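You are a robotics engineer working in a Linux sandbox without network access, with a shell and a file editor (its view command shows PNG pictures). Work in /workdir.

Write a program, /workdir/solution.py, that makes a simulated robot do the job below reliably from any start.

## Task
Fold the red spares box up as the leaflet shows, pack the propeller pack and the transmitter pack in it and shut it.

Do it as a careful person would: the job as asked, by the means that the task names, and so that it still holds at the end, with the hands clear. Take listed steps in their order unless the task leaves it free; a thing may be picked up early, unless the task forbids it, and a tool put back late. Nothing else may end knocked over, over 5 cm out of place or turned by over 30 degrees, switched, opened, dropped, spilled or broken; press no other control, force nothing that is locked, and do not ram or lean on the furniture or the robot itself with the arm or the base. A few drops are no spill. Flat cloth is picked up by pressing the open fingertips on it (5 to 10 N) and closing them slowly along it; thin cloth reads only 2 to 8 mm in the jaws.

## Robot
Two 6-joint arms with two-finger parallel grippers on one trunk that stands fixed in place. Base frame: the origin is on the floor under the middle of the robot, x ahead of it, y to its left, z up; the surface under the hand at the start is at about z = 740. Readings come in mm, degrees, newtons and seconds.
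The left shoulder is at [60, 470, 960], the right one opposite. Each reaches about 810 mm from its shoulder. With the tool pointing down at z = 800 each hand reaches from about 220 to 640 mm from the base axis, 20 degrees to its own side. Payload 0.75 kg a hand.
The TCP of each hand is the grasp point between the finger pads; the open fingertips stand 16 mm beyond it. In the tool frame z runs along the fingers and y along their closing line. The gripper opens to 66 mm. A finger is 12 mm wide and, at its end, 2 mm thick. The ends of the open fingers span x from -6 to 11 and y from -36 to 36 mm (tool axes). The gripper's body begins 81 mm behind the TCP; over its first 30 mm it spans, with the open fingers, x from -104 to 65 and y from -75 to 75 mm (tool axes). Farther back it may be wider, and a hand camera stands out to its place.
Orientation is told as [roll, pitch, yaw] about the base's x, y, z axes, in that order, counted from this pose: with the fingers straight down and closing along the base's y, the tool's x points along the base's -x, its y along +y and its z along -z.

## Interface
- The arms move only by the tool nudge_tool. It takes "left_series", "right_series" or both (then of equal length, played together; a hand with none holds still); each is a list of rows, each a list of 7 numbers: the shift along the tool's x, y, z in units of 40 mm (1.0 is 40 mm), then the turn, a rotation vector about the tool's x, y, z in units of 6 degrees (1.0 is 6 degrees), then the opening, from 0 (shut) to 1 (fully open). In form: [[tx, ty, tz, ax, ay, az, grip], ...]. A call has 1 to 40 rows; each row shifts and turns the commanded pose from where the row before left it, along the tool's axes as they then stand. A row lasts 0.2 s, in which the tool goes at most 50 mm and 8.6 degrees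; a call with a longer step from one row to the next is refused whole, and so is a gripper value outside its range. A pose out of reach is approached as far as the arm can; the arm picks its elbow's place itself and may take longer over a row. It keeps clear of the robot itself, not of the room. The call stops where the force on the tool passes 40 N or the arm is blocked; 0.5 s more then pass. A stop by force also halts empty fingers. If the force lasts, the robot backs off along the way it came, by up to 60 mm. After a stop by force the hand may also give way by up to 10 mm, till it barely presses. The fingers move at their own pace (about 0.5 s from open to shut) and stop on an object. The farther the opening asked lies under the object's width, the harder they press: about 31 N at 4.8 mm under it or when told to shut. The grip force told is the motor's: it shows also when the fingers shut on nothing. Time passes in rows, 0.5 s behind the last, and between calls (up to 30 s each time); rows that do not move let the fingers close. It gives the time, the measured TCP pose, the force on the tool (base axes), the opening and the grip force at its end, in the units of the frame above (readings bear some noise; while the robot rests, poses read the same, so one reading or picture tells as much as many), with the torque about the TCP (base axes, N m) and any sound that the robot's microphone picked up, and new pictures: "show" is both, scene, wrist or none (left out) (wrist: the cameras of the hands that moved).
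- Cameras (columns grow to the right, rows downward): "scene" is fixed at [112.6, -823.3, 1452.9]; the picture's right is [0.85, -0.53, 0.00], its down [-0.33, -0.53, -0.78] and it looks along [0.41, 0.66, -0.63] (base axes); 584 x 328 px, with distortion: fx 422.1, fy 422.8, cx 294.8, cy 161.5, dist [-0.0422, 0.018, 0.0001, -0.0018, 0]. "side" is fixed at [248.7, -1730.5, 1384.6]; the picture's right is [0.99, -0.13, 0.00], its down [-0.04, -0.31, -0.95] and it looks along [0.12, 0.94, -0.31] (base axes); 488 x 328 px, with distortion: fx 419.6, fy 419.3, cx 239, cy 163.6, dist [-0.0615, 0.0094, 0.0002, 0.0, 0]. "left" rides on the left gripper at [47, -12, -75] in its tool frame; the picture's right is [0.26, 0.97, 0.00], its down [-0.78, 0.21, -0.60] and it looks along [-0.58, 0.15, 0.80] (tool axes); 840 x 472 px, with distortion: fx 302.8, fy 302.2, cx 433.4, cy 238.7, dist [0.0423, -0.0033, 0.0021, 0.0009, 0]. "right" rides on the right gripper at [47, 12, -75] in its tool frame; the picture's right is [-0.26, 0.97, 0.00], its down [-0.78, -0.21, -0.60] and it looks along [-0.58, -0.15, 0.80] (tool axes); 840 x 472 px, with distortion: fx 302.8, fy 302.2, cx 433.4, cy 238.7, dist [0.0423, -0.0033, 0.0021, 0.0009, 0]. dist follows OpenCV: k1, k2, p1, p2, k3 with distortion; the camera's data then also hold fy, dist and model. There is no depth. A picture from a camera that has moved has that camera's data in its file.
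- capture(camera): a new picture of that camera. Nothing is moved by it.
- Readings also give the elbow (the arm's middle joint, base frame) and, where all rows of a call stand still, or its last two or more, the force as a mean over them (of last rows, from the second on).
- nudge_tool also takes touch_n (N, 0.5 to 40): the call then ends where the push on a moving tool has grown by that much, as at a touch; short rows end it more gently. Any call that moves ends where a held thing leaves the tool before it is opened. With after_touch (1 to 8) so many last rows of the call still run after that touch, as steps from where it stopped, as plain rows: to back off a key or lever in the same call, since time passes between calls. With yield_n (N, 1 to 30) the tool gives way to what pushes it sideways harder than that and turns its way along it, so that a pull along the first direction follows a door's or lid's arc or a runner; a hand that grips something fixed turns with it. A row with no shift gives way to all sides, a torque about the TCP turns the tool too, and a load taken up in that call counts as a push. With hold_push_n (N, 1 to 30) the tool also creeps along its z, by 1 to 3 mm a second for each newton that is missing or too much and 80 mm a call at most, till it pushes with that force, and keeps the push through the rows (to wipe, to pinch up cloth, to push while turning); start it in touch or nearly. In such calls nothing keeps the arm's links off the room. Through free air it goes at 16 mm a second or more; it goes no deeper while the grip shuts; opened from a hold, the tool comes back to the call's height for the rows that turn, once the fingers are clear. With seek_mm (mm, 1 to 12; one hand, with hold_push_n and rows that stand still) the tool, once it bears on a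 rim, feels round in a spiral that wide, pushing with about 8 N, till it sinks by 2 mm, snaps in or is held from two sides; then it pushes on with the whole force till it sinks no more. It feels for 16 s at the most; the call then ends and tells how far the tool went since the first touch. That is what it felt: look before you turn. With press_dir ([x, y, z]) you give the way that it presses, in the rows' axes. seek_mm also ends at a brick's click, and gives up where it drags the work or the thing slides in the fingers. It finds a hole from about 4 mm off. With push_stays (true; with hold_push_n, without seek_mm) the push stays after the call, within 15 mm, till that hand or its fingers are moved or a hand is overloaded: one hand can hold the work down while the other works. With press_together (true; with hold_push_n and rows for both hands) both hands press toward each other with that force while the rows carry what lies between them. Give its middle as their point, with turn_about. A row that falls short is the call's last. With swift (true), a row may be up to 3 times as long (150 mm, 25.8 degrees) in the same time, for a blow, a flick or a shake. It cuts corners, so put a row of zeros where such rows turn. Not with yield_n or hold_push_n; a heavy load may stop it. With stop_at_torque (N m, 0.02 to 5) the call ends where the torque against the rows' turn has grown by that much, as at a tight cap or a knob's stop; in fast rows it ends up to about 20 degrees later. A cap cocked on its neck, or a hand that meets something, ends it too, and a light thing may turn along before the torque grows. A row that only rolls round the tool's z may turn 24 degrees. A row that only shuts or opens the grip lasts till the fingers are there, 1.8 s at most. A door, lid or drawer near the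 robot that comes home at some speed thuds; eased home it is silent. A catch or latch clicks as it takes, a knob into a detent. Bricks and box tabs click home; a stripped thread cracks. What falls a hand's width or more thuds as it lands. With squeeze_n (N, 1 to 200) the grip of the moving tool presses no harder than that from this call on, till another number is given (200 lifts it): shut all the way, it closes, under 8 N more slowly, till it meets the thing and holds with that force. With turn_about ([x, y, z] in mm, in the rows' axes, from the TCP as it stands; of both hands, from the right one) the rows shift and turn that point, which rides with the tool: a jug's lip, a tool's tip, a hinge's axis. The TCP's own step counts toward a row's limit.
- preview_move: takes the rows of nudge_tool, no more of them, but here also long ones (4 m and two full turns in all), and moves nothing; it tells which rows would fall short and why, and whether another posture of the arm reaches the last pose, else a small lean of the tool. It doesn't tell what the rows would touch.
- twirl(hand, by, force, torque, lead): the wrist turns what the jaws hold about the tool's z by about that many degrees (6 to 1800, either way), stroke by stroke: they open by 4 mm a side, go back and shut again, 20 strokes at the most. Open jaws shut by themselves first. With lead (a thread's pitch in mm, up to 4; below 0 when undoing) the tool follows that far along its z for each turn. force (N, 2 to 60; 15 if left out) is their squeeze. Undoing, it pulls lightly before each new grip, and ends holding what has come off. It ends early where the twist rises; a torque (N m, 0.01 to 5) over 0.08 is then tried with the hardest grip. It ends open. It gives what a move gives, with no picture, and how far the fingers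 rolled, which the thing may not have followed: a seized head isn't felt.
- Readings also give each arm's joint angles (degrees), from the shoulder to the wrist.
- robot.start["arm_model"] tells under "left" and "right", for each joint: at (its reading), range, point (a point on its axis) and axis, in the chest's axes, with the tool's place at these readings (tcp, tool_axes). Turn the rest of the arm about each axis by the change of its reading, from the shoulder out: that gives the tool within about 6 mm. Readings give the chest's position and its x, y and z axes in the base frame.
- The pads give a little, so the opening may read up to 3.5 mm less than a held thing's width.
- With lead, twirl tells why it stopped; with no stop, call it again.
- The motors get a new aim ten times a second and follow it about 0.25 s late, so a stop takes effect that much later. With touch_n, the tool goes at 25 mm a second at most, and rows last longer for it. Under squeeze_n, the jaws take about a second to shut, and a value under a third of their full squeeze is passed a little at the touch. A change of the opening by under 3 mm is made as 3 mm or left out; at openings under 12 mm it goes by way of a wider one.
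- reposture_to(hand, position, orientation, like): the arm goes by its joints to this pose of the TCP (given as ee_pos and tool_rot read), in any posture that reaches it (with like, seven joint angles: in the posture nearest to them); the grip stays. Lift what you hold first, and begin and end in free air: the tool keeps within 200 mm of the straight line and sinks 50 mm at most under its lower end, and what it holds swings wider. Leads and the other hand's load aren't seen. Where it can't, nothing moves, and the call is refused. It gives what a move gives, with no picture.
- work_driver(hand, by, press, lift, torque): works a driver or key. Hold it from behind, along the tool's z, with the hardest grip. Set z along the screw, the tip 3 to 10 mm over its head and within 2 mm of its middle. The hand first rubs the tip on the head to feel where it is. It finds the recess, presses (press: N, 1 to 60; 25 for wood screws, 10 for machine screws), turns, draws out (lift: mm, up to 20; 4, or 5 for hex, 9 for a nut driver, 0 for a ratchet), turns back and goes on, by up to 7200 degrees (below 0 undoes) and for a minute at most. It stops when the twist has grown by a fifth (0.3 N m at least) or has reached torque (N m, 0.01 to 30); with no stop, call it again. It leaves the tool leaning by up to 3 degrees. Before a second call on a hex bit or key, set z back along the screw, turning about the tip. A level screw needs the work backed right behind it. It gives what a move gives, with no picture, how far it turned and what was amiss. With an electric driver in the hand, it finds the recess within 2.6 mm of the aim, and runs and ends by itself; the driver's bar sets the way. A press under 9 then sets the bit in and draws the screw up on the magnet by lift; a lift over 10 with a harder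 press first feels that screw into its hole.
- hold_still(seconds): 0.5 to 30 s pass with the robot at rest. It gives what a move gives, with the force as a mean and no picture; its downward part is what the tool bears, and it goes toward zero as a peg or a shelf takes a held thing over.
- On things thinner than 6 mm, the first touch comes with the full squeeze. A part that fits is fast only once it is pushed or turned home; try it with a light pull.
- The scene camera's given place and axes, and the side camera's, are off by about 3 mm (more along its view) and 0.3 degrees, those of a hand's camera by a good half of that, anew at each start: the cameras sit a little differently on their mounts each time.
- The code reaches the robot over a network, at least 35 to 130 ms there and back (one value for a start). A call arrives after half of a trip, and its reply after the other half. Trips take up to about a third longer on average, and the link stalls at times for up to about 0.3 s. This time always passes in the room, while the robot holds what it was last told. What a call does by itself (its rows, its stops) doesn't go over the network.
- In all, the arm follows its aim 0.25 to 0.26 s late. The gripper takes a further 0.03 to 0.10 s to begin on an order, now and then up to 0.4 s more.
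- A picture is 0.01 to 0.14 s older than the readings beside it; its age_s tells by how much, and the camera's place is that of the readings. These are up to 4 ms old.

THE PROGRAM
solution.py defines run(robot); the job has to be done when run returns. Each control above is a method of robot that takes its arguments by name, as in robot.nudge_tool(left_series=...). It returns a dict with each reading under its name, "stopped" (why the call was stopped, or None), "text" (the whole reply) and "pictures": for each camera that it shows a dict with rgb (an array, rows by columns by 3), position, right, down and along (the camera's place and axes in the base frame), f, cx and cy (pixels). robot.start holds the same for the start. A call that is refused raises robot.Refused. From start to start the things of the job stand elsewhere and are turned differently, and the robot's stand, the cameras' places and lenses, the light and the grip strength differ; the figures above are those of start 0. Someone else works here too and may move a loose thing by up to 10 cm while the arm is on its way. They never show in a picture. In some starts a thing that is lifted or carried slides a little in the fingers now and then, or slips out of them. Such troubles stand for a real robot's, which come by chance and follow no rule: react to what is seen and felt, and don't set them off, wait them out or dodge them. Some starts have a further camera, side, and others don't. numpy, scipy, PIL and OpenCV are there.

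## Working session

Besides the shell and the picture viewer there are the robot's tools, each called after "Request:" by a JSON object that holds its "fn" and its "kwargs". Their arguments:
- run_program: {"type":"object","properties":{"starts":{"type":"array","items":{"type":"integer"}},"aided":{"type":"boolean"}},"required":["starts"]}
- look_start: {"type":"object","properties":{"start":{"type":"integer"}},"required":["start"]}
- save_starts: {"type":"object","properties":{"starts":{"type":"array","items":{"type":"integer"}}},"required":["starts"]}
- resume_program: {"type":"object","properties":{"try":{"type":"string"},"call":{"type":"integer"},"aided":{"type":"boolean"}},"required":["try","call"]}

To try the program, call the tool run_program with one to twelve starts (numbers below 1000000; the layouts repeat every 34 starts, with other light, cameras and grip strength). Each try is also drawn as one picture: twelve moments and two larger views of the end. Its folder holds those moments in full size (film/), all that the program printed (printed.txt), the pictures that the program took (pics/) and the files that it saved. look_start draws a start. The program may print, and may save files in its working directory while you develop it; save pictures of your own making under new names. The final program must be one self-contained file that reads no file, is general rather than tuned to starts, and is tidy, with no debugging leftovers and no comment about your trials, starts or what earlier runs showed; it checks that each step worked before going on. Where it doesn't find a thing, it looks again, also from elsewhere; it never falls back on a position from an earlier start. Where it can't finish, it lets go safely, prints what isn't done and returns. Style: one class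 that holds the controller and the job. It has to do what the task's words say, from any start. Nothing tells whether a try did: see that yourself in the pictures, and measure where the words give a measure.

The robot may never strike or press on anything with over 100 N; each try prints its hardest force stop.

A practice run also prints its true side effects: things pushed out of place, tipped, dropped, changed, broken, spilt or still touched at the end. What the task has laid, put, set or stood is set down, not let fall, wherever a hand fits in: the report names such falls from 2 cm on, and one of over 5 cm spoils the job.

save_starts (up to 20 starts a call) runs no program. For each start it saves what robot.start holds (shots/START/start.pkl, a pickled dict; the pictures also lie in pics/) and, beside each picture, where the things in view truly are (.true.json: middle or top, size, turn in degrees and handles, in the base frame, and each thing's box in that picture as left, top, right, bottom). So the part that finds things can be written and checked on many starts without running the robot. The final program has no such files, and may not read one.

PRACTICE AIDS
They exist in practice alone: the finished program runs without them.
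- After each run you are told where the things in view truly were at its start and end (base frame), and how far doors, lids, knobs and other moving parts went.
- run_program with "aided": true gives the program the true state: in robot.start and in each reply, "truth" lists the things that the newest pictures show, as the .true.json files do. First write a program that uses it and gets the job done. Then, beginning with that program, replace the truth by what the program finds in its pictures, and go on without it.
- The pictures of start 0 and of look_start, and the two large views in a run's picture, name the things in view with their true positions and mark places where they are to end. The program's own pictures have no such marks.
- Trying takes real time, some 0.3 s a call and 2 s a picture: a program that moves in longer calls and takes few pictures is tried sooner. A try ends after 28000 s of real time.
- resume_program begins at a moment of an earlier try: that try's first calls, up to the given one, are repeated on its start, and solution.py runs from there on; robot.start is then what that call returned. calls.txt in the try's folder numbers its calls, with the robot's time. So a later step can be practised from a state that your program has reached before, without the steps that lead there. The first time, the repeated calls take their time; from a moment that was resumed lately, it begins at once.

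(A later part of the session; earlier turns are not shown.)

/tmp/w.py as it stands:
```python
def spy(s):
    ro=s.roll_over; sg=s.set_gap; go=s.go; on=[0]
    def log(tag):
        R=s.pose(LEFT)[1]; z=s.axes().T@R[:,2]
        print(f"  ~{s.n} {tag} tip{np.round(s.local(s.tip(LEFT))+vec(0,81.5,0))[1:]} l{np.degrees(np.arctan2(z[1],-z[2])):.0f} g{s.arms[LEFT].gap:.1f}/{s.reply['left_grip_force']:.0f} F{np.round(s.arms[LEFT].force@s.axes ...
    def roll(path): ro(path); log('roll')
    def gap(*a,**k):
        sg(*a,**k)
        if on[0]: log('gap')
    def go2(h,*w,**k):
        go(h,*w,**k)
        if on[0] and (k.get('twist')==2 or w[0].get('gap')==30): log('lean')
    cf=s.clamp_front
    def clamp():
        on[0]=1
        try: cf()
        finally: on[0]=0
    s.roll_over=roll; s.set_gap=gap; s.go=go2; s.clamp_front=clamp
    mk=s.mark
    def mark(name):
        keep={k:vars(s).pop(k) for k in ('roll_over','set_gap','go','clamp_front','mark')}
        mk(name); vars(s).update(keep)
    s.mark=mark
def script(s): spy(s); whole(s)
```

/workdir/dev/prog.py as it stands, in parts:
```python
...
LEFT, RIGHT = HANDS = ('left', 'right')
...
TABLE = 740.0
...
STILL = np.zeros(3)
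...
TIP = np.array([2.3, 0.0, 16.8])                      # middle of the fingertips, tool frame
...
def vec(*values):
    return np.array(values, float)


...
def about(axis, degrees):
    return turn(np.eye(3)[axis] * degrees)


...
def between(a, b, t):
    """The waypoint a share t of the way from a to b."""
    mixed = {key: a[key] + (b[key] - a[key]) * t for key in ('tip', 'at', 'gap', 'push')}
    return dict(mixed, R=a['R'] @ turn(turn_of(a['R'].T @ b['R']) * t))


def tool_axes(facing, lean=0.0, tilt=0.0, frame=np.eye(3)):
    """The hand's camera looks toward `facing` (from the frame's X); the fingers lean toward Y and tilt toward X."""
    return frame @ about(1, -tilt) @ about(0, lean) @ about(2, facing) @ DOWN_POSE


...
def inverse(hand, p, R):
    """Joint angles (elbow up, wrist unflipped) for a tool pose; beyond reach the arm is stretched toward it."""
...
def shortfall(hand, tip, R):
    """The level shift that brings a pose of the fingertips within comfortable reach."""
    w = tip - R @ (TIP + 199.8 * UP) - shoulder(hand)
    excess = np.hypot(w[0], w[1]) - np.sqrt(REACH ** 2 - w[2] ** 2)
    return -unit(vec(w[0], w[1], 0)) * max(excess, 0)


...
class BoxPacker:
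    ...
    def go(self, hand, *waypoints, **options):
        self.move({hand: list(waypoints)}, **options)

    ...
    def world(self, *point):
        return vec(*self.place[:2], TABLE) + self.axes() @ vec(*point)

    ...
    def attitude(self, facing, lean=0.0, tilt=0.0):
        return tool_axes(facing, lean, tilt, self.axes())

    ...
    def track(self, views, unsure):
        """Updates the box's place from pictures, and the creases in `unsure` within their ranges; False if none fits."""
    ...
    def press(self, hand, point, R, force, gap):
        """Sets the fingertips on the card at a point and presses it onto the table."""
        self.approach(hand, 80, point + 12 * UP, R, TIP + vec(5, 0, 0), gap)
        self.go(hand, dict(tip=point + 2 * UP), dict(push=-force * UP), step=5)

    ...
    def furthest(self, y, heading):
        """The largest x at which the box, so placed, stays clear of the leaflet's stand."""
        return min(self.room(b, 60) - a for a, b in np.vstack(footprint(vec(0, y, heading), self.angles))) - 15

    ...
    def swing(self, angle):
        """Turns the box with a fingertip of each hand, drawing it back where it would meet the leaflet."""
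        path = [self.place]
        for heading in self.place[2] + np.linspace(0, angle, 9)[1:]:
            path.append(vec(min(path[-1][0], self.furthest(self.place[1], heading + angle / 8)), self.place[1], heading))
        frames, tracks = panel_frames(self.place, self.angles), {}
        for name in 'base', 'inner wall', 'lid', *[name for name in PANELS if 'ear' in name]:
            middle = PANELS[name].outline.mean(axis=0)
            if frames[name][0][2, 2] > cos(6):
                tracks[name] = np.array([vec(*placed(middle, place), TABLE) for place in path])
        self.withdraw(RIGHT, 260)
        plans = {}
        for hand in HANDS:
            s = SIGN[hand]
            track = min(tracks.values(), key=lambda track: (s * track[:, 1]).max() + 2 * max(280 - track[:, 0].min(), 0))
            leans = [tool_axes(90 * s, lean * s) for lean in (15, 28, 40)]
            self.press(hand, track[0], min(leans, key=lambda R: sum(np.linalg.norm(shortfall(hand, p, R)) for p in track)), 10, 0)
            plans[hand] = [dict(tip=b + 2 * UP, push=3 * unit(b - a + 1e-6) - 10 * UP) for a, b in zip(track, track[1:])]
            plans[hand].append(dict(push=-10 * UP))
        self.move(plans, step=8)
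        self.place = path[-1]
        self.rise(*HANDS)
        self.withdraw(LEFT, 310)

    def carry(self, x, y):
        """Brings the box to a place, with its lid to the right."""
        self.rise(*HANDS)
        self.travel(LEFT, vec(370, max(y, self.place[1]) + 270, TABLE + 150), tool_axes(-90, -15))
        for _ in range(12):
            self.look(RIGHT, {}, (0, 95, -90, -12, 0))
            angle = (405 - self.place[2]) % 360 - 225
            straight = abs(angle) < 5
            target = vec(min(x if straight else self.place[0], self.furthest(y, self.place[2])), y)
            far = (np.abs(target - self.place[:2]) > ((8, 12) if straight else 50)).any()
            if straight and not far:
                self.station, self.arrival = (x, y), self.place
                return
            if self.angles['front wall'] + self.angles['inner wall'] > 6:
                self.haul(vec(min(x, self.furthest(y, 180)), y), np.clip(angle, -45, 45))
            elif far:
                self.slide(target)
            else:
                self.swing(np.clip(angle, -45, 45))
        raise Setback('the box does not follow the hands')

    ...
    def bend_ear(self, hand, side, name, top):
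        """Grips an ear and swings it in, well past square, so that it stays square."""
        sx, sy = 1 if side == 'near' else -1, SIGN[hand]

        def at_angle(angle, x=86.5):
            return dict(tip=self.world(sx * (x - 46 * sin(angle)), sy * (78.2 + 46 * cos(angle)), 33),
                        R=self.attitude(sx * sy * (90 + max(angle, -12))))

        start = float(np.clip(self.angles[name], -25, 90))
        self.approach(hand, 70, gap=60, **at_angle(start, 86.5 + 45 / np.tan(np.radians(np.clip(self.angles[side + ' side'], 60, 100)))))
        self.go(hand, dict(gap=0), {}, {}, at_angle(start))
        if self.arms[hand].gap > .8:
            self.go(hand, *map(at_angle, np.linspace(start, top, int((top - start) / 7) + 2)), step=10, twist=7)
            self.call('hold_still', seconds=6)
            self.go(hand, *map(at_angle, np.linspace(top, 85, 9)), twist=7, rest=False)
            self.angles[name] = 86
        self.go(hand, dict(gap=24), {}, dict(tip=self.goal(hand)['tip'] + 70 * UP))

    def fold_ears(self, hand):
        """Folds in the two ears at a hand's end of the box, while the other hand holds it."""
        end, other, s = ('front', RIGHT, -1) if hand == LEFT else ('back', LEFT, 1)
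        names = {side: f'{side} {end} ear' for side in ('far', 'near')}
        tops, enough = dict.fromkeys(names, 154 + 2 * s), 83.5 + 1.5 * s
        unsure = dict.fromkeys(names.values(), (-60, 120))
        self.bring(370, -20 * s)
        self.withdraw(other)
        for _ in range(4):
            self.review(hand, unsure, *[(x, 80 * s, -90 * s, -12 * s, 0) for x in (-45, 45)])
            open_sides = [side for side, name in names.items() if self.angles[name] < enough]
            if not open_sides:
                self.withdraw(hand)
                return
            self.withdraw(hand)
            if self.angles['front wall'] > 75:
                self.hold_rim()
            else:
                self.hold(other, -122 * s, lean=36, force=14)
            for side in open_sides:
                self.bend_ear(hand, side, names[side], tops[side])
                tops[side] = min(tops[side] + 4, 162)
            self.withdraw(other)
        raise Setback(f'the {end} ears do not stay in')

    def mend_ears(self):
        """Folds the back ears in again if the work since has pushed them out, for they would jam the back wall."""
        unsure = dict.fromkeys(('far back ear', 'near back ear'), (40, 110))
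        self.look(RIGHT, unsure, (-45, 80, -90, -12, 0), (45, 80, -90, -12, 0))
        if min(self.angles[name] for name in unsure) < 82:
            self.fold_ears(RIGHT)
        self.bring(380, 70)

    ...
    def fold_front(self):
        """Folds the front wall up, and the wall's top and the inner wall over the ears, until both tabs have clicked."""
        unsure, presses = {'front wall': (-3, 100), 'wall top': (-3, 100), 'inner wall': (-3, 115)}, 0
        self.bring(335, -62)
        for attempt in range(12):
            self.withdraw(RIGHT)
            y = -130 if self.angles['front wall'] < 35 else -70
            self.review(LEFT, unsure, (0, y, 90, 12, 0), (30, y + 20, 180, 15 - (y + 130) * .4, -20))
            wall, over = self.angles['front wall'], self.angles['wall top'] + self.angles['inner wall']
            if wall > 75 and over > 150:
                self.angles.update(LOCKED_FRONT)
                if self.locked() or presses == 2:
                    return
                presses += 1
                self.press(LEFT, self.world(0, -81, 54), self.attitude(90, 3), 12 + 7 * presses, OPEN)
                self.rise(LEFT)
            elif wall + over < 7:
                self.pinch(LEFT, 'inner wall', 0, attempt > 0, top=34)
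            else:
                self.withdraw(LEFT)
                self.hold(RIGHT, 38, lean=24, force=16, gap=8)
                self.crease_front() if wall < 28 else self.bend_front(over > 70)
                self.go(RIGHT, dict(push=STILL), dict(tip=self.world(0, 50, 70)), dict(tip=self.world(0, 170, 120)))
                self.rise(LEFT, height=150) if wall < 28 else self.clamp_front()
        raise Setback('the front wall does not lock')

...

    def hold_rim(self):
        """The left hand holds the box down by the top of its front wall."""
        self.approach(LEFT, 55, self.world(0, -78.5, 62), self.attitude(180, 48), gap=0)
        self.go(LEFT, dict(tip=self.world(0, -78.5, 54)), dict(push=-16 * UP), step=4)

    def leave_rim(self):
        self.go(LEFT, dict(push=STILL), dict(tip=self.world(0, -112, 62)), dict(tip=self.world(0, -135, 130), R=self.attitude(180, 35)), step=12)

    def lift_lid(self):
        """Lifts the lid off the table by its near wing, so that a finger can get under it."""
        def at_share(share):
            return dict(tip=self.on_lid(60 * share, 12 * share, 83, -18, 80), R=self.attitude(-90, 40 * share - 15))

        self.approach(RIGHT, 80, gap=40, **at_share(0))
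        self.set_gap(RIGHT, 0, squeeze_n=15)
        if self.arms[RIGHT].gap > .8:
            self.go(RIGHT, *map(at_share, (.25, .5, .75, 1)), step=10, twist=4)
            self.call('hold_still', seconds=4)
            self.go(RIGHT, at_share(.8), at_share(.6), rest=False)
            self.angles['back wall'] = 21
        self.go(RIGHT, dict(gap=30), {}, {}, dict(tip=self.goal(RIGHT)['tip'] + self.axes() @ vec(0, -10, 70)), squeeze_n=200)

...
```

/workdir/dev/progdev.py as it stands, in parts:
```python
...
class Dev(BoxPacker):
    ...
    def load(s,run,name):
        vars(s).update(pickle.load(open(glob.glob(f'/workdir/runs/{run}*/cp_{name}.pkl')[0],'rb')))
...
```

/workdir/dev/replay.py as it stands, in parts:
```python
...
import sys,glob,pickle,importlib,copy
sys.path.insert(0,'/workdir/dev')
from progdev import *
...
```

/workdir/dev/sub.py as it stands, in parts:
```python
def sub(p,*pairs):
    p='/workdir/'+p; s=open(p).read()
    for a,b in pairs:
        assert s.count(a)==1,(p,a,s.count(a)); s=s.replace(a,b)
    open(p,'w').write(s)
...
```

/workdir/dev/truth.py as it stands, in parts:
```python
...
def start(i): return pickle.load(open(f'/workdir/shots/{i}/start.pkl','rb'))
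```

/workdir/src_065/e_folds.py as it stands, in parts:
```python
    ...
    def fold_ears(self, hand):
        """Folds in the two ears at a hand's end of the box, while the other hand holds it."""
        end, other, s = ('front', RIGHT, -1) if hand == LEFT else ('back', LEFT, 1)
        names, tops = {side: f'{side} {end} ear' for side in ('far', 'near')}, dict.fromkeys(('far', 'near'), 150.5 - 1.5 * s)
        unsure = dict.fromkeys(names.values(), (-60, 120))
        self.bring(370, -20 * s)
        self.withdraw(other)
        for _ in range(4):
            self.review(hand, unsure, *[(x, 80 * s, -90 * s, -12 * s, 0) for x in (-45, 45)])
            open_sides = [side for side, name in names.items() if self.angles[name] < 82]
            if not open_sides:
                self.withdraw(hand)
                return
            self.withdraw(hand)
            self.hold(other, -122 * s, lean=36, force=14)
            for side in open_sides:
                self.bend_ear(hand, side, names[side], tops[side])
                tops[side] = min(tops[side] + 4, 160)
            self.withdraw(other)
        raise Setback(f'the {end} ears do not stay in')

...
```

```bash
cd /workdir && cat > /tmp/ed.py <<'EOF'
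import sys; sys.path.insert(0,'/workdir/dev')
from sub import *
between('src/f_lid.py',"    def hold_rim(self):","    def lift_lid(self):",'''    def hold_rim(self):
        """The left hand holds the box down by its front wall, with the thin fingertips across the creases, not in them."""
        self.press(LEFT, self.world(0, -76, 54), self.attitude(90, 55), 16, 20)

    def leave_rim(self):
        """Takes the left hand off the front wall and out from under the lid."""
        self.go(LEFT, dict(push=STILL), dict(tip=self.world(0, -79, 63)), dict(tip=self.world(0, -115, 70)),
                dict(tip=self.world(0, -145, 130), R=self.attitude(90, 35)), step=12)

''')
sub('src/e_folds.py',
("        tops, enough = dict.fromkeys(names, 154 + 2 * s), 83.5 + 1.5 * s\n","        tops = dict.fromkeys(names, 154 + 2 * s)\n"),
("if self.angles[name] < enough]","if self.angles[name] < 82]"),
("np.linspace(top, 85, 9)","np.linspace(top, 87 + 2 * sy, 9)"),
("< 82:\n            self.fold_ears(RIGHT)","< 81:\n            self.fold_ears(RIGHT)"),
("12 + 7 * presses","17 + 5 * presses"))
sub('src/d_carry.py',("+ 2 * max(280 - track[:, 0].min(), 0))","+ 10 * max(280 - track[:, 0].min(), 0))"),
("min(x if straight else self.place[0], self.furthest(y, self.place[2]))","min(x if straight else np.clip(self.place[0], 360, 440), self.furthest(y, self.place[2]))"))
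EOF
python3 /tmp/ed.py; ./b.sh /tmp/w.py; python3 - <<'EOF'
import sys; sys.path.insert(0,'/workdir/dev')
from prog import *
np.set_printoptions(suppress=True,precision=0)
F=about(2,180)
for place in (380,70),(370,20),(430,130),(330,10):
  for (f,l,Y,z) in (90,55,-76,54),(90,35,-145,130),(180,15,-110,175):
    R=tool_axes(f,l,0,F); tip=vec(*place,TABLE)+F@vec(0,Y,z); print(place,f,l,inverse(LEFT,tip-R@TIP,R),shortfall(LEFT,tip,R).any())
import pickle
m=pickle.load(open(__import__('glob').glob('/workdir/shots/*/start.pkl')[0],'rb'))['arm_model']['left']
print([j['range'] for j in (m['joints'] if isinstance(m,dict) and 'joints' in m else [])] or str(m)[:300])
EOF
for d in runs/073_*; do echo $d $(grep -c "^ pinch" $d/o.txt) $(grep "^ pack" $d/o.txt | head -7 | awk '{gsub(/[\[\]]/," "); printf "%s(%d,%d) ", substr($3,1,1),$4,$5}'); done
```

```text
(380, 70) 90 55 [  25.   32.  120.   92.   48. -144.] False
(380, 70) 90 35 [  23.   11.  119.   48.   46. -101.] False
(380, 70) 180 15 [ 36.  12. 101.  14.  59.  30.] False
(370, 20) 90 55 [  33.   33.  116.   97.   44. -142.] False
(370, 20) 90 35 [ 31.  13. 116.  48.  42. -93.] False
(370, 20) 180 15 [42. 16. 95. 13. 60. 37.] False
(430, 130) 90 55 [  13.   34.  113.   79.   54. -140.] False
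(430, 130) 90 35 [  11.   16.  112.   44.   54. -106.] False
(430, 130) 180 15 [25. 14. 97. 15. 63. 19.] False
(330, 10) 90 55 [  38.   31.  122.  106.   42. -148.] False
(330, 10) 90 35 [ 36.   9. 122.  50.  38. -92.] False
(330, 10) 180 15 [ 47.  13. 100.  12.  57.  41.] False
{'at': [39.92, 4.74, 0.0, 87.2, -0.04, 88.69, 39.78], 'range': [[-175.0, 175.0], [-104.0, 70.0], [0.0, 0.0], [2.0, 178.0], [-175.0, 175.0], [-105.0, 126.0], [-175.0, 175.0]], 'point': [[60.0, 470.0, -48.1], [60.0, 470.0, 0.0], [60.0, 470.0, 0.0], [124.5, 416.0, 294.1], [277.8, 287.8, 287.3], [354.5,
runs/073_start0 9 p(345,149) t(457,194) p(344,151) p(385,291) t(457,194) t(525,291) p(389,288)
runs/073_start1 8 p(375,-33) t(513,54) p(375,-32) p(334,28) p(386,289) t(514,54) t(441,118)
runs/073_start10 7 p(341,147) t(512,170) p(342,148) p(399,111) p(384,292) t(512,168) t(523,292)
runs/073_start12 8 p(311,161) t(413,247) p(311,160) p(391,296) t(414,245) t(523,292) p(388,299)
runs/073_start19 11 p(354,223) t(493,47) p(353,222) p(387,288) t(493,46) t(430,107) t(525,288)
runs/073_start2 11 p(357,369) t(591,100) t(589,103) t(490,174) t(525,291) p(355,369) p(355,369)
runs/073_start3 9 p(380,249) t(666,211) p(380,250) p(384,292) t(666,212) t(536,266) t(524,292)
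runs/073_start4 3 p(404,112) t(403,-26) p(404,113) p(384,288) t(403,-27) t(355,43) t(524,289)
runs/073_start6 0 p(361,242) t(538,216) p(361,242) p(385,290) t(540,213) t(524,289)
runs/073_start7 4 p(551,-35) t(370,137) t(369,138) t(344,289) p(551,-35) p(420,100) p(483,290)
runs/073_start8 6 p(318,252) t(466,101) p(318,254) p(385,294) t(467,100) t(524,294) p(384,292)
runs/073_start9 7 p(356,145) t(538,112) p(356,148) p(386,289) t(539,112) t(476,159) t(523,289)
```

Request:
{"fn": "run_program", "kwargs": {"starts": [19,2,4,6,7,14,15,16,17,18,20,21], "aided": true}}

```text
start 19: the program ran to its end; ended at 2014 s after 944 calls; force stops 0; side effects: none; picture: runs/075_start19/film.png
truly, at the start (base frame, mm): red spares box middle [275.0, -72.0, 741.0], turned -167.0 degrees; propeller pack middle [358.0, 225.0, 749.0], turned 77.0 degrees; red spares box inside top [275.0, -74.0, 743.0], turned -167.0 degrees; transmitter pack middle [497.0, 49.0, 749.0], turned 176.0 degrees; red spares box back wall middle [299.0, -177.0, 741.0], turned to -0.0 degrees (shut 90.0, open 0.0); red spares box left side middle [384.0, -47.0, 741.0], turned to 0.0 degrees (shut 90.0, open 0.0); red spares box inner wall middle [238.0, 88.0, 741.0], turned to -0.0 degrees (shut 90.0, open 0.0); red spares box front wall middle [251.0, 32.0, 741.0], turned to -0.0 degrees (shut 90.0, open 0.0); red spares box wall top middle [245.0, 60.0, 741.0], turned to -0.0 degrees (shut 90.0, open 0.0); red spares box left back ear middle [408.0, -151.0, 741.0], turned to 0.0 degrees (shut 90.0, open 0.0); red spares box right back ear middle [190.0, -202.0, 741.0], turned to 0.0 degrees (shut 90.0, open 0.0); red spares box left front ear middle [360.0, 57.0, 741.0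], turned to -0.0 degrees (shut 90.0, open 0.0); red spares box lid middle [322.0, -276.0, 741.0], turned to 0.0 degrees (shut 90.0, open 0.0); red spares box left lid wing middle [422.0, -257.0, 741.0], turned to 0.0 degrees (shut 90.0, open 0.0); red spares box right lid wing middle [223.0, -302.0, 741.0], turned to 0.0 degrees (shut 90.0, open 0.0); red spares box lid flap middle [344.0, -371.0, 741.0], turned to 0.0 degrees (shut 90.0, open 0.0)
truly, at the end (base frame, mm): red spares box middle [389.0, 82.0, 741.0], turned -178.0 degrees; propeller pack middle [387.0, 107.0, 752.0], turned 1.0 degrees; red spares box inside top [389.0, 80.0, 743.0], turned -178.0 degrees; transmitter pack middle [388.0, 45.0, 752.0], turned -179.0 degrees; red spares box right lid wing middle [307.0, 75.0, 771.0], turned to 89.7 degrees (shut 90.0, open 0.0); red spares box right side middle [302.0, 80.0, 767.0], turned to 89.9 degrees (shut 90.0, open 0.0); red spares box lid middle [389.0, 75.0, 790.0], turned to 93.9 degrees (shut 90.0, open 0.0); red spares box wall top middle [387.0, 161.0, 792.0], turned to 90.6 degrees (shut 90.0, open 0.0); red spares box lid flap middle [387.0, 152.0, 767.0], turned to 85.9 degrees (shut 90.0, open 0.0); red spares box inner wall middle [387.0, 157.0, 767.0], turned to 88.6 degrees (shut 90.0, open 0.0); red spares box front wall middle [386.0, 164.0, 767.0], turned to 89.4 degrees (shut 90.0, open 0.0); red spares box back wall middle [391.0, -1.0, 767.0], turned to 87.6 degrees (shut 90.0, open 0.0); red spares box left front ear middle [444.0, 162.0, 767.0], turned to 89.6 degrees (shut 90.0, open 0.0); red spares box left lid wing middle [468.0, 80.0, 771.0], turned to 96.8 degrees (shut 90.0, open 0.0); red spares box left back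 ear middle [449.0, 5.0, 767.0], turned to 89.5 degrees (shut 90.0, open 0.0); red spares box left side middle [475.0, 84.0, 767.0], turned to 89.8 degrees (shut 90.0, open 0.0)
truly, parts that move: red spares box back wall turns from 90 (shut) to 0 (open) degrees: -0 at the start, -1.2 to 90.5 on the way, 87.6 at the end; red spares box left side turns from 90 (shut) to 0 (open) degrees: 0 at the start, 0 to 151.4 on the way, 89.8 at the end; red spares box inner wall turns from 90 (shut) to 0 (open) degrees: -0 at the start, -0.3 to 109.3 on the way, 88.6 at the end; red spares box front wall turns from 90 (shut) to 0 (open) degrees: -0 at the start, -0.2 to 90.6 on the way, 89.4 at the end; red spares box wall top turns from 90 (shut) to 0 (open) degrees: -0 at the start, -0.2 to 97.1 on the way, 90.6 at the end; red spares box left back ear turns from 90 (shut) to 0 (open) degrees: 0 at the start, -46.7 to 156.6 on the way, 89.5 at the end; red spares box right back ear turns from 90 (shut) to 0 (open) degrees: 0 at the start, -48.7 to 155.3 on the way, 89.5 at the end; red spares box left front ear turns from 90 (shut) to 0 (open) degrees: -0 at the start, -46.7 to 151 on the way, 89.6 at the end

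start 2: the program ran to its end; ended at 1891 s after 856 calls; force stops 0; side effects: none; picture: runs/075_start2/film.png
truly, at the start (base frame, mm): red spares box middle [337.0, -56.0, 741.0], turned 145.0 degrees; propeller pack middle [344.0, 374.0, 749.0], turned -38.0 degrees; red spares box inside top [336.0, -58.0, 743.0], turned 145.0 degrees; transmitter pack middle [581.0, 108.0, 749.0], turned -172.0 degrees; red spares box back wall middle [276.0, -145.0, 741.0], turned to -0.0 degrees (shut 90.0, open 0.0); red spares box left side middle [430.0, -120.0, 741.0], turned to -0.0 degrees (shut 90.0, open 0.0); red spares box right front ear middle [306.0, 96.0, 741.0], turned to -0.0 degrees (shut 90.0, open 0.0); red spares box left back ear middle [369.0, -208.0, 741.0], turned to 0.0 degrees (shut 90.0, open 0.0); red spares box inner wall middle [431.0, 79.0, 741.0], turned to -0.0 degrees (shut 90.0, open 0.0); red spares box front wall middle [398.0, 32.0, 741.0], turned to -0.0 degrees (shut 90.0, open 0.0); red spares box right side middle [245.0, 7.0, 741.0], turned to 0.0 degrees (shut 90.0, open 0.0); red spares box wall top middle [415.0, 56.0, 741.0], turned to -0.0 degrees (shut 90.0, open 0.0); red spares box right back ear middle [184.0, -81.0, 741.0], turned to 0.0 degrees (shut 90.0, open 0.0); red spares box left front ear middle [490.0, -31.0, 741.0], turned to -0.0 degrees (shut 90.0, open 0.0); red spares box lid middle [218.0, -229.0, 741.0], turned to -0.0 degrees (shut 90.0, open 0.0); red spares box left lid wing middle [300.0, -289.0, 741.0], turned to 0.0 degrees (shut 90.0, open 0.0)
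truly, at the end (base frame, mm): red spares box middle [376.0, 89.0, 741.0], turned -178.0 degrees; propeller pack middle [378.0, 115.0, 752.0], turned 2.0 degrees; red spares box inside top [377.0, 88.0, 743.0], turned -178.0 degrees; transmitter pack middle [380.0, 54.0, 752.0], turned -179.0 degrees; red spares box right lid wing middle [295.0, 83.0, 771.0], turned to 89.8 degrees (shut 90.0, open 0.0); red spares box right side middle [290.0, 87.0, 767.0], turned to 89.7 degrees (shut 90.0, open 0.0); red spares box right front ear middle [317.0, 166.0, 767.0], turned to 89.6 degrees (shut 90.0, open 0.0); red spares box lid middle [377.0, 82.0, 791.0], turned to 93.6 degrees (shut 90.0, open 0.0); red spares box wall top middle [374.0, 168.0, 793.0], turned to 81.3 degrees (shut 90.0, open 0.0); red spares box right back ear middle [321.0, 9.0, 767.0], turned to 89.5 degrees (shut 90.0, open 0.0); red spares box lid flap middle [375.0, 159.0, 768.0], turned to 86.1 degrees (shut 90.0, open 0.0); red spares box inner wall middle [374.0, 164.0, 768.0], turned to 97.8 degrees (shut 90.0, open 0.0); red spares box front wall middle [374.0, 171.0, 767.0], turned to 89.5 degrees (shut 90.0, open 0.0); red spares box back wall middle [379.0, 7.0, 767.0], turned to 87.6 degrees (shut 90.0, open 0.0); red spares box left front ear middle [431.0, 169.0, 767.0], turned to 89.6 degrees (shut 90.0, open 0.0); red spares box left lid wing middle [456.0, 87.0, 771.0], turned to 97.9 degrees (shut 90.0, open 0.0)
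truly, parts that move: red spares box back wall turns from 90 (shut) to 0 (open) degrees: -0 at the start, -0.8 to 90.5 on the way, 87.6 at the end; red spares box left side turns from 90 (shut) to 0 (open) degrees: -0 at the start, -0.1 to 152.7 on the way, 90.5 at the end; red spares box right front ear turns from 90 (shut) to 0 (open) degrees: -0 at the start, -45.5 to 151.8 on the way, 89.6 at the end; red spares box left back ear turns from 90 (shut) to 0 (open) degrees: 0 at the start, -51.5 to 156.1 on the way, 89.5 at the end; red spares box inner wall turns from 90 (shut) to 0 (open) degrees: -0 at the start, -0.1 to 109.2 on the way, 97.8 at the end; red spares box front wall turns from 90 (shut) to 0 (open) degrees: -0 at the start, -0.8 to 90.7 on the way, 89.5 at the end; red spares box right side turns from 90 (shut) to 0 (open) degrees: 0 at the start, 0 to 151 on the way, 89.7 at the end; red spares box wall top turns from 90 (shut) to 0 (open) degrees: -0 at the start, -0.1 to 97.7 on the way, 81.3 at the end

start 4: the program ran to its end; ended at 1839 s after 847 calls; force stops 0; side effects: none; picture: runs/075_start4/film.png
truly, at the start (base frame, mm): red spares box middle [373.0, -287.0, 741.0], turned 172.0 degrees; propeller pack middle [405.0, 110.0, 749.0], turned 171.0 degrees; red spares box inside top [373.0, -289.0, 743.0], turned 172.0 degrees; transmitter pack middle [403.0, -30.0, 749.0], turned -34.0 degrees; red spares box inner wall middle [396.0, -124.0, 741.0], turned to -0.0 degrees (shut 90.0, open 0.0); red spares box wall top middle [392.0, -152.0, 741.0], turned to -0.0 degrees (shut 90.0, open 0.0); red spares box back wall middle [358.0, -394.0, 741.0], turned to -0.0 degrees (shut 90.0, open 0.0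); red spares box left back ear middle [469.0, -408.0, 741.0], turned to 0.0 degrees (shut 90.0, open 0.0); red spares box lid middle [344.0, -495.0, 741.0], turned to 0.0 degrees (shut 90.0, open 0.0); red spares box right front ear middle [277.0, -165.0, 741.0], turned to -0.0 degrees (shut 90.0, open 0.0); red spares box front wall middle [388.0, -181.0, 741.0], turned to -0.0 degrees (shut 90.0, open 0.0); red spares box left lid wing middle [445.0, -512.0, 741.0], turned to 0.0 degrees (shut 90.0, open 0.0); red spares box right back ear middle [248.0, -378.0, 741.0], turned to 0.0 degrees (shut 90.0, open 0.0); red spares box left side middle [484.0, -303.0, 741.0], turned to 0.0 degrees (shut 90.0, open 0.0); red spares box right lid wing middle [243.0, -484.0, 741.0], turned to 0.0 degrees (shut 90.0, open 0.0); red spares box lid flap middle [331.0, -591.0, 741.0], turned to 0.0 degrees (shut 90.0, open 0.0)
truly, at the end (base frame, mm): red spares box middle [382.0, 75.0, 741.0], turned -179.0 degrees; propeller pack middle [383.0, 99.0, 752.0], turned -180.0 degrees; red spares box inside top [382.0, 74.0, 743.0], turned -179.0 degrees; transmitter pack middle [384.0, 37.0, 752.0], turned 1.0 degrees; red spares box right lid wing middle [301.0, 70.0, 771.0], turned to 90.7 degrees (shut 90.0, open 0.0); red spares box right side middle [296.0, 74.0, 767.0], turned to 90.0 degrees (shut 90.0, open 0.0); red spares box right front ear middle [324.0, 153.0, 767.0], turned to 89.6 degrees (shut 90.0, open 0.0); red spares box lid middle [382.0, 68.0, 790.0], turned to 94.0 degrees (shut 90.0, open 0.0); red spares box wall top middle [381.0, 154.0, 793.0], turned to 85.7 degrees (shut 90.0, open 0.0); red spares box lid flap middle [381.0, 146.0, 767.0], turned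 to 85.8 degrees (shut 90.0, open 0.0); red spares box right back ear middle [326.0, -4.0, 767.0], turned to 89.5 degrees (shut 90.0, open 0.0); red spares box inner wall middle [381.0, 150.0, 768.0], turned to 93.5 degrees (shut 90.0, open 0.0); red spares box front wall middle [381.0, 157.0, 767.0], turned to 89.5 degrees (shut 90.0, open 0.0); red spares box back wall middle [384.0, -7.0, 767.0], turned to 87.7 degrees (shut 90.0, open 0.0); red spares box left front ear middle [438.0, 155.0, 767.0], turned to 89.6 degrees (shut 90.0, open 0.0); red spares box left lid wing middle [462.0, 72.0, 771.0], turned to 97.5 degrees (shut 90.0, open 0.0)
truly, parts that move: red spares box inner wall turns from 90 (shut) to 0 (open) degrees: -0 at the start, -0.2 to 108.3 on the way, 93.5 at the end; red spares box wall top turns from 90 (shut) to 0 (open) degrees: -0 at the start, -0.1 to 97.2 on the way, 85.7 at the end; red spares box back wall turns from 90 (shut) to 0 (open) degrees: -0 at the start, -0.8 to 90.5 on the way, 87.7 at the end; red spares box left back ear turns from 90 (shut) to 0 (open) degrees: 0 at the start, -50 to 156.2 on the way, 89.5 at the end; red spares box lid turns from 90 (shut) to 0 (open) degrees: 0 at the start, -1.1 to 94 on the way, 94 at the end; red spares box right front ear turns from 90 (shut) to 0 (open) degrees: -0 at the start, -61.1 to 151.8 on the way, 89.6 at the end; red spares box front wall turns from 90 (shut) to 0 (open) degrees: -0 at the start, -0.2 to 90.6 on the way, 89.5 at the end; red spares box left lid wing turns from 90 (shut) to 0 (open) degrees: 0 at the start, 0 to 166.4 on the way, 97.5 at the end

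start 6: the program ran to its end; ended at 1767 s after 805 calls; force stops 0; side effects: none; picture: runs/075_start6/film.png
truly, at the start (base frame, mm): red spares box middle [334.0, -41.0, 741.0], turned 156.0 degrees; propeller pack middle [364.0, 238.0, 749.0], turned 10.0 degrees; red spares box inside top [333.0, -43.0, 743.0], turned 156.0 degrees; transmitter pack middle [541.0, 210.0, 749.0], turned -61.0 degrees; red spares box inner wall middle [400.0, 109.0, 741.0], turned to -0.0 degrees (shut 90.0, open 0.0); red spares box right side middle [231.0, 4.0, 741.0], turned to 0.0 degrees (shut 90.0, open 0.0); red spares box back wall middle [291.0, -140.0, 741.0], turned to -0.0 degrees (shut 90.0, open 0.0); red spares box right back ear middle [188.0, -94.0, 741.0], turned to 0.0 degrees (shut 90.0, open 0.0); red spares box wall top middle [389.0, 83.0, 741.0], turned to -0.0 degrees (shut 90.0, open 0.0); red spares box right front ear middle [275.0, 102.0, 741.0], turned to -0.0 degrees (shut 90.0, open 0.0); red spares box front wall middle [377.0, 57.0, 741.0], turned to -0.0 degrees (shut 90.0, open 0.0); red spares box left side middle [436.0, -87.0, 741.0], turned to 0.0 degrees (shut 90.0, open 0.0); red spares box left back ear middle [393.0, -184.0, 741.0], turned to 0.0 degrees (shut 90.0, open 0.0); red spares box lid middle [249.0, -233.0, 741.0], turned to 0.0 degrees (shut 90.0, open 0.0); red spares box right lid wing middle [155.0, -195.0, 741.0], turned to 0.0 degrees (shut 90.0, open 0.0); red spares box left front ear middle [480.0, 12.0, 741.0], turned to -0.0 degrees (shut 90.0, open 0.0)
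truly, at the end (base frame, mm): red spares box middle [381.0, 76.0, 741.0], turned -180.0 degrees; propeller pack middle [382.0, 101.0, 752.0], turned 0.0 degrees; red spares box inside top [381.0, 74.0, 743.0], turned -180.0 degrees; transmitter pack middle [381.0, 40.0, 752.0], turned 0.0 degrees; red spares box right lid wing middle [299.0, 72.0, 772.0], turned to 90.4 degrees (shut 90.0, open 0.0); red spares box right side middle [295.0, 76.0, 767.0], turned to 89.9 degrees (shut 90.0, open 0.0); red spares box right front ear middle [324.0, 154.0, 767.0], turned to 89.6 degrees (shut 90.0, open 0.0); red spares box lid middle [381.0, 69.0, 791.0], turned to 93.2 degrees (shut 90.0, open 0.0); red spares box wall top middle [381.0, 155.0, 793.0], turned to 82.4 degrees (shut 90.0, open 0.0); red spares box right back ear middle [323.0, -3.0, 767.0], turned to 89.5 degrees (shut 90.0, open 0.0); red spares box lid flap middle [381.0, 146.0, 769.0], turned to 86.6 degrees (shut 90.0, open 0.0); red spares box inner wall middle [381.0, 151.0, 768.0], turned to 96.7 degrees (shut 90.0, open 0.0); red spares box front wall middle [381.0, 158.0, 767.0], turned to 89.5 degrees (shut 90.0, open 0.0); red spares box back wall middle [381.0, -7.0, 767.0], turned to 87.6 degrees (shut 90.0, open 0.0); red spares box left front ear middle [438.0, 155.0, 767.0], turned to 89.6 degrees (shut 90.0, open 0.0); red spares box left lid wing middle [461.0, 72.0, 772.0], turned to 96.1 degrees (shut 90.0, open 0.0)
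truly, parts that move: red spares box inner wall turns from 90 (shut) to 0 (open) degrees: -0 at the start, -0.2 to 108.5 on the way, 96.7 at the end; red spares box right side turns from 90 (shut) to 0 (open) degrees: 0 at the start, 0 to 151.2 on the way, 89.9 at the end; red spares box back wall turns from 90 (shut) to 0 (open) degrees: -0 at the start, -1.3 to 90.5 on the way, 87.6 at the end; red spares box right back ear turns from 90 (shut) to 0 (open) degrees: 0 at the start, -46.4 to 155.5 on the way, 89.5 at the end; red spares box wall top turns from 90 (shut) to 0 (open) degrees: -0 at the start, -0.1 to 97.4 on the way, 82.4 at the end; red spares box right front ear turns from 90 (shut) to 0 (open) degrees: -0 at the start, -46.5 to 151.8 on the way, 89.6 at the end; red spares box front wall turns from 90 (shut) to 0 (open) degrees: -0 at the start, -1.1 to 90.6 on the way, 89.5 at the end; red spares box left side turns from 90 (shut) to 0 (open) degrees: 0 at the start, -0.1 to 154.7 on the way, 89.9 at the end

start 7: the program ran to its end; ended at 1932 s after 900 calls; force stops 1, the hardest at 40 N; side effects: none; picture: runs/075_start7/film.png
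truly, at the start (base frame, mm): red spares box middle [299.0, -236.0, 741.0], turned 158.0 degrees; propeller pack middle [549.0, -39.0, 749.0], turned 113.0 degrees; red spares box inside top [298.0, -237.0, 743.0], turned 158.0 degrees; transmitter pack middle [370.0, 136.0, 749.0], turned 38.0 degrees; red spares box left side middle [403.0, -278.0, 741.0], turned to -0.0 degrees (shut 90.0, open 0.0); red spares box left back ear middle [363.0, -377.0, 741.0], turned to 0.0 degrees (shut 90.0, open 0.0); red spares box inner wall middle [360.0, -83.0, 741.0], turned to -0.0 degrees (shut 90.0, open 0.0); red spares box back wall middle [259.0, -335.0, 741.0], turned to -0.0 degrees (shut 90.0, open 0.0); red spares box wall top middle [349.0, -109.0, 741.0], turned to -0.0 degrees (shut 90.0, open 0.0); red spares box left front ear middle [443.0, -178.0, 741.0], turned to -0.0 degrees (shut 90.0, open 0.0); red spares box right front ear middle [235.0, -94.0, 741.0], turned to -0.0 degrees (shut 90.0, open 0.0); red spares box front wall middle [339.0, -136.0, 741.0], turned to -0.0 degrees (shut 90.0, open 0.0); leaflet middle [630.0, -414.0, 873.0], turned -91.0 degrees; red spares box left lid wing middle [314.0, -471.0, 741.0], turned to 0.0 degrees (shut 90.0, open 0.0); red spares box lid middle [221.0, -430.0, 741.0], turned to -0.0 degrees (shut 90.0, open 0.0); red spares box right side middle [194.0, -194.0, 741.0], turned to -0.0 degrees (shut 90.0, open 0.0)
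truly, at the end (base frame, mm): red spares box middle [385.0, 80.0, 741.0], turned 179.0 degrees; propeller pack middle [386.0, 110.0, 752.0], turned -180.0 degrees; red spares box inside top [385.0, 79.0, 743.0], turned 179.0 degrees; transmitter pack middle [387.0, 43.0, 752.0], turned -1.0 degrees; red spares box right lid wing middle [303.0, 77.0, 771.0], turned to 89.6 degrees (shut 90.0, open 0.0); red spares box right side middle [299.0, 82.0, 767.0], turned to 89.8 degrees (shut 90.0, open 0.0); red spares box right front ear middle [329.0, 160.0, 767.0], turned to 89.6 degrees (shut 90.0, open 0.0); red spares box lid middle [385.0, 73.0, 791.0], turned to 93.8 degrees (shut 90.0, open 0.0); red spares box wall top middle [387.0, 159.0, 793.0], turned to 82.4 degrees (shut 90.0, open 0.0); red spares box lid flap middle [386.0, 151.0, 768.0], turned to 86.0 degrees (shut 90.0, open 0.0); red spares box inner wall middle [386.0, 155.0, 768.0], turned to 96.7 degrees (shut 90.0, open 0.0); red spares box front wall middle [387.0, 162.0, 767.0], turned to 89.5 degrees (shut 90.0, open 0.0); red spares box back wall middle [384.0, -2.0, 767.0], turned to 87.6 degrees (shut 90.0, open 0.0); red spares box left front ear middle [444.0, 158.0, 767.0], turned to 89.6 degrees (shut 90.0, open 0.0); red spares box left lid wing middle [465.0, 75.0, 771.0], turned to 95.6 degrees (shut 90.0, open 0.0); red spares box left back ear middle [442.0, 1.0, 767.0], turned to 89.4 degrees (shut 90.0, open 0.0)
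truly, parts that move: red spares box left side turns from 90 (shut) to 0 (open) degrees: -0 at the start, -0 to 147 on the way, 89.5 at the end; red spares box left back ear turns from 90 (shut) to 0 (open) degrees: 0 at the start, -28.8 to 157.1 on the way, 89.4 at the end; red spares box inner wall turns from 90 (shut) to 0 (open) degrees: -0 at the start, -0.1 to 108.3 on the way, 96.7 at the end; red spares box back wall turns from 90 (shut) to 0 (open) degrees: -0 at the start, -1.9 to 90.5 on the way, 87.6 at the end; red spares box wall top turns from 90 (shut) to 0 (open) degrees: -0 at the start, -0.1 to 97.3 on the way, 82.4 at the end; red spares box left front ear turns from 90 (shut) to 0 (open) degrees: -0 at the start, -28.8 to 150.5 on the way, 89.6 at the end; red spares box right front ear turns from 90 (shut) to 0 (open) degrees: -0 at the start, -48.4 to 152.1 on the way, 89.6 at the end; red spares box front wall turns from 90 (shut) to 0 (open) degrees: -0 at the start, -0.4 to 90.5 on the way, 89.5 at the end

start 14: the program ran to its end; ended at 1822 s after 803 calls; force stops 0; side effects: none; picture: runs/075_start14/film.png
truly, at the start (base frame, mm): red spares box middle [369.0, -49.0, 741.0], turned -176.0 degrees; propeller pack middle [397.0, 247.0, 749.0], turned 138.0 degrees; red spares box inside top [369.0, -51.0, 743.0], turned -176.0 degrees; transmitter pack middle [582.0, 200.0, 749.0], turned 108.0 degrees; red spares box right side middle [257.0, -57.0, 741.0], turned to -0.0 degrees (shut 90.0, open 0.0); red spares box right back ear middle [265.0, -163.0, 741.0], turned to 0.0 degrees (shut 90.0, open 0.0); red spares box back wall middle [376.0, -156.0, 741.0], turned to -0.0 degrees (shut 90.0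, open 0.0); red spares box right front ear middle [249.0, 50.0, 741.0], turned to -0.0 degrees (shut 90.0, open 0.0); red spares box inner wall middle [357.0, 115.0, 741.0], turned to -0.0 degrees (shut 90.0, open 0.0); red spares box front wall middle [361.0, 58.0, 741.0], turned to -0.0 degrees (shut 90.0, open 0.0); red spares box left front ear middle [472.0, 66.0, 741.0], turned to -0.0 degrees (shut 90.0, open 0.0); red spares box wall top middle [359.0, 87.0, 741.0], turned to -0.0 degrees (shut 90.0, open 0.0); red spares box right lid wing middle [282.0, -268.0, 741.0], turned to 0.0 degrees (shut 90.0, open 0.0); red spares box left side middle [480.0, -41.0, 741.0], turned to 0.0 degrees (shut 90.0, open 0.0); red spares box lid middle [384.0, -258.0, 741.0], turned to 0.0 degrees (shut 90.0, open 0.0); red spares box left back ear middle [488.0, -147.0, 741.0], turned to 0.0 degrees (shut 90.0, open 0.0)
truly, at the end (base frame, mm): red spares box middle [387.0, 82.0, 741.0], turned -179.0 degrees; propeller pack middle [388.0, 107.0, 752.0], turned -179.0 degrees; red spares box inside top [387.0, 80.0, 743.0], turned -179.0 degrees; transmitter pack middle [390.0, 45.0, 752.0], turned -179.0 degrees; red spares box right lid wing middle [305.0, 76.0, 772.0], turned to 89.3 degrees (shut 90.0, open 0.0); red spares box right side middle [300.0, 80.0, 767.0], turned to 89.5 degrees (shut 90.0, open 0.0); red spares box right front ear middle [328.0, 159.0, 767.0], turned to 89.6 degrees (shut 90.0, open 0.0); red spares box lid middle [387.0, 75.0, 792.0], turned to 92.9 degrees (shut 90.0, open 0.0); red spares box wall top middle [386.0, 160.0, 793.0], turned to 82.8 degrees (shut 90.0, open 0.0); red spares box right back ear middle [330.0, 2.0, 767.0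], turned to 89.4 degrees (shut 90.0, open 0.0); red spares box lid flap middle [386.0, 152.0, 770.0], turned to 86.8 degrees (shut 90.0, open 0.0); red spares box inner wall middle [386.0, 157.0, 768.0], turned to 96.3 degrees (shut 90.0, open 0.0); red spares box front wall middle [385.0, 164.0, 767.0], turned to 89.5 degrees (shut 90.0, open 0.0); red spares box back wall middle [388.0, -1.0, 767.0], turned to 87.6 degrees (shut 90.0, open 0.0); red spares box left front ear middle [443.0, 161.0, 767.0], turned to 89.6 degrees (shut 90.0, open 0.0); red spares box left lid wing middle [467.0, 79.0, 772.0], turned to 96.1 degrees (shut 90.0, open 0.0)
truly, parts that move: red spares box right side turns from 90 (shut) to 0 (open) degrees: -0 at the start, -0 to 149.5 on the way, 89.5 at the end; red spares box right back ear turns from 90 (shut) to 0 (open) degrees: 0 at the start, -39.7 to 155.8 on the way, 89.4 at the end; red spares box back wall turns from 90 (shut) to 0 (open) degrees: -0 at the start, -0.8 to 90.5 on the way, 87.6 at the end; red spares box right front ear turns from 90 (shut) to 0 (open) degrees: -0 at the start, -39.7 to 152.2 on the way, 89.6 at the end; red spares box inner wall turns from 90 (shut) to 0 (open) degrees: -0 at the start, -0.3 to 109.2 on the way, 96.3 at the end; red spares box front wall turns from 90 (shut) to 0 (open) degrees: -0 at the start, -0.2 to 90.7 on the way, 89.5 at the end; red spares box left front ear turns from 90 (shut) to 0 (open) degrees: -0 at the start, -54.2 to 151.4 on the way, 89.6 at the end; red spares box wall top turns from 90 (shut) to 0 (open) degrees: -0 at the start, -0 to 97.8 on the way, 82.8 at the end

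start 15: the program ran to its end; ended at 3192 s after 1439 calls; force stops 0; side effects: none; picture: runs/075_start15/film.png
truly, at the start (base frame, mm): red spares box middle [329.0, -73.0, 741.0], turned 144.0 degrees; propeller pack middle [356.0, 269.0, 749.0], turned -176.0 degrees; red spares box inside top [328.0, -74.0, 743.0], turned 144.0 degrees; transmitter pack middle [537.0, 142.0, 749.0], turned 128.0 degrees; red spares box right side middle [238.0, -8.0, 741.0], turned to 0.0 degrees (shut 90.0, open 0.0); red spares box back wall middle [266.0, -160.0, 741.0], turned to -0.0 degrees (shut 90.0, open 0.0); red spares box right back ear middle [176.0, -95.0, 741.0], turned to 0.0 degrees (shut 90.0, open 0.0); red spares box front wall middle [391.0, 14.0, 741.0], turned to -0.0 degrees (shut 90.0, open 0.0); red spares box right front ear middle [300.0, 80.0, 741.0], turned to -0.0 degrees (shut 90.0, open 0.0); red spares box inner wall middle [425.0, 61.0, 741.0], turned to -0.0 degrees (shut 90.0, open 0.0); red spares box wall top middle [408.0, 38.0, 741.0], turned to -0.0 degrees (shut 90.0, open 0.0); red spares box left side middle [420.0, -138.0, 741.0], turned to -0.0 degrees (shut 90.0, open 0.0); red spares box left back ear middle [358.0, -225.0, 741.0], turned to 0.0 degrees (shut 90.0, open 0.0); red spares box left front ear middle [482.0, -51.0, 741.0], turned to -0.0 degrees (shut 90.0, open 0.0); red spares box lid middle [207.0, -243.0, 741.0], turned to -0.0 degrees (shut 90.0, open 0.0); red spares box right lid wing middle [122.0, -187.0, 741.0], turned to 0.0 degrees (shut 90.0, open 0.0)
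truly, at the end (base frame, mm): red spares box middle [381.0, 93.0, 741.0], turned -178.0 degrees; propeller pack middle [382.0, 118.0, 752.0], turned -178.0 degrees; red spares box inside top [381.0, 91.0, 743.0], turned -178.0 degrees; transmitter pack middle [382.0, 57.0, 752.0], turned -178.0 degrees; red spares box right lid wing middle [299.0, 86.0, 773.0], turned to 89.8 degrees (shut 90.0, open 0.0); red spares box right side middle [294.0, 90.0, 767.0], turned to 89.3 degrees (shut 90.0, open 0.0); red spares box right front ear middle [321.0, 169.0, 767.0], turned to 89.6 degrees (shut 90.0, open 0.0); red spares box lid middle [381.0, 85.0, 792.0], turned to 92.6 degrees (shut 90.0, open 0.0); red spares box wall top middle [378.0, 171.0, 793.0], turned to 86.8 degrees (shut 90.0, open 0.0); red spares box lid flap middle [379.0, 163.0, 771.0], turned to 87.1 degrees (shut 90.0, open 0.0); red spares box inner wall middle [379.0, 167.0, 768.0], turned to 92.4 degrees (shut 90.0, open 0.0); red spares box front wall middle [378.0, 174.0, 767.0], turned to 89.4 degrees (shut 90.0, open 0.0); red spares box back wall middle [383.0, 10.0, 767.0], turned to 87.6 degrees (shut 90.0, open 0.0); red spares box left front ear middle [436.0, 173.0, 767.0], turned to 89.6 degrees (shut 90.0, open 0.0); red spares box left lid wing middle [460.0, 91.0, 773.0], turned to 97.5 degrees (shut 90.0, open 0.0); red spares box left back ear middle [441.0, 16.0, 767.0], turned to 89.5 degrees (shut 90.0, open 0.0)
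truly, parts that move: red spares box right side turns from 90 (shut) to 0 (open) degrees: 0 at the start, -0.2 to 143.5 on the way, 89.3 at the end; red spares box back wall turns from 90 (shut) to 0 (open) degrees: -0 at the start, -2.8 to 90.5 on the way, 87.6 at the end; red spares box right back ear turns from 90 (shut) to 0 (open) degrees: 0 at the start, -20.5 to 156 on the way, 89.4 at the end; red spares box front wall turns from 90 (shut) to 0 (open) degrees: -0 at the start, -0.4 to 91.1 on the way, 89.4 at the end; red spares box right front ear turns from 90 (shut) to 0 (open) degrees: -0 at the start, -20.5 to 150.8 on the way, 89.6 at the end; red spares box inner wall turns from 90 (shut) to 0 (open) degrees: -0 at the start, -0.2 to 108.8 on the way, 92.4 at the end; red spares box wall top turns from 90 (shut) to 0 (open) degrees: -0 at the start, -0.7 to 96.9 on the way, 86.8 at the end; red spares box left side turns from 90 (shut) to 0 (open) degrees: -0 at the start, -0 to 153 on the way, 89.8 at the end

start 16: the program ran to its end; ended at 1884 s after 791 calls; force stops 0; side effects: none; picture: runs/075_start16/film.png
truly, at the start (base frame, mm): red spares box middle [368.0, -221.0, 741.0], turned 173.0 degrees; propeller pack middle [316.0, 164.0, 749.0], turned 95.0 degrees; red spares box inside top [368.0, -223.0, 743.0], turned 173.0 degrees; transmitter pack middle [487.0, 165.0, 749.0], turned 66.0 degrees; red spares box inner wall middle [389.0, -58.0, 741.0], turned to -0.0 degrees (shut 90.0, open 0.0); red spares box back wall middle [354.0, -327.0, 741.0], turned to -0.0 degrees (shut 90.0, open 0.0); red spares box right front ear middle [271.0, -100.0, 741.0], turned to -0.0 degrees (shut 90.0, open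 0.0); red spares box left back ear middle [466.0, -341.0, 741.0], turned to 0.0 degrees (shut 90.0, open 0.0); red spares box wall top middle [386.0, -86.0, 741.0], turned to -0.0 degrees (shut 90.0, open 0.0); red spares box left side middle [479.0, -235.0, 741.0], turned to 0.0 degrees (shut 90.0, open 0.0); red spares box front wall middle [382.0, -114.0, 741.0], turned to -0.0 degrees (shut 90.0, open 0.0); red spares box lid middle [341.0, -428.0, 741.0], turned to 0.0 degrees (shut 90.0, open 0.0); red spares box right back ear middle [243.0, -312.0, 741.0], turned to 0.0 degrees (shut 90.0, open 0.0); red spares box right side middle [257.0, -207.0, 741.0], turned to 0.0 degrees (shut 90.0, open 0.0); red spares box left lid wing middle [442.0, -445.0, 741.0], turned to 0.0 degrees (shut 90.0, open 0.0); red spares box left front ear middle [493.0, -129.0, 741.0], turned to -0.0 degrees (shut 90.0, open 0.0)
truly, at the end (base frame, mm): red spares box middle [381.0, 87.0, 741.0], turned -180.0 degrees; propeller pack middle [381.0, 111.0, 752.0], turned 180.0 degrees; red spares box inside top [381.0, 85.0, 743.0], turned -180.0 degrees; transmitter pack middle [381.0, 49.0, 752.0], turned 1.0 degrees; red spares box right lid wing middle [299.0, 82.0, 772.0], turned to 90.0 degrees (shut 90.0, open 0.0); red spares box right side middle [294.0, 86.0, 767.0], turned to 89.6 degrees (shut 90.0, open 0.0); red spares box right front ear middle [323.0, 165.0, 767.0], turned to 89.6 degrees (shut 90.0, open 0.0); red spares box lid middle [381.0, 79.0, 791.0], turned to 93.3 degrees (shut 90.0, open 0.0); red spares box wall top middle [381.0, 165.0, 793.0], turned to 82.7 degrees (shut 90.0, open 0.0); red spares box lid flap middle [381.0, 157.0, 769.0], turned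 to 86.5 degrees (shut 90.0, open 0.0); red spares box inner wall middle [381.0, 161.0, 768.0], turned to 96.4 degrees (shut 90.0, open 0.0); red spares box front wall middle [381.0, 168.0, 767.0], turned to 89.5 degrees (shut 90.0, open 0.0); red spares box back wall middle [381.0, 4.0, 767.0], turned to 87.6 degrees (shut 90.0, open 0.0); red spares box left front ear middle [438.0, 165.0, 767.0], turned to 89.6 degrees (shut 90.0, open 0.0); red spares box left lid wing middle [461.0, 83.0, 772.0], turned to 96.5 degrees (shut 90.0, open 0.0); red spares box left back ear middle [439.0, 8.0, 767.0], turned to 89.5 degrees (shut 90.0, open 0.0)
truly, parts that move: red spares box inner wall turns from 90 (shut) to 0 (open) degrees: -0 at the start, -0.3 to 109.6 on the way, 96.4 at the end; red spares box back wall turns from 90 (shut) to 0 (open) degrees: -0 at the start, -1.1 to 90.5 on the way, 87.6 at the end; red spares box right front ear turns from 90 (shut) to 0 (open) degrees: -0 at the start, -44.1 to 151.8 on the way, 89.6 at the end; red spares box left back ear turns from 90 (shut) to 0 (open) degrees: 0 at the start, -62.1 to 156.7 on the way, 89.5 at the end; red spares box wall top turns from 90 (shut) to 0 (open) degrees: -0 at the start, -0.1 to 97.4 on the way, 82.7 at the end; red spares box left side turns from 90 (shut) to 0 (open) degrees: 0 at the start, 0 to 155.8 on the way, 89.8 at the end; red spares box front wall turns from 90 (shut) to 0 (open) degrees: -0 at the start, -0.6 to 90.6 on the way, 89.5 at the end; red spares box lid turns from 90 (shut) to 0 (open) degrees: 0 at the start, -1.1 to 93.3 on the way, 93.3 at the end

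start 17: the program ran to its end; ended at 1783 s after 809 calls; force stops 0; side effects: none; picture: runs/075_start17/film.png
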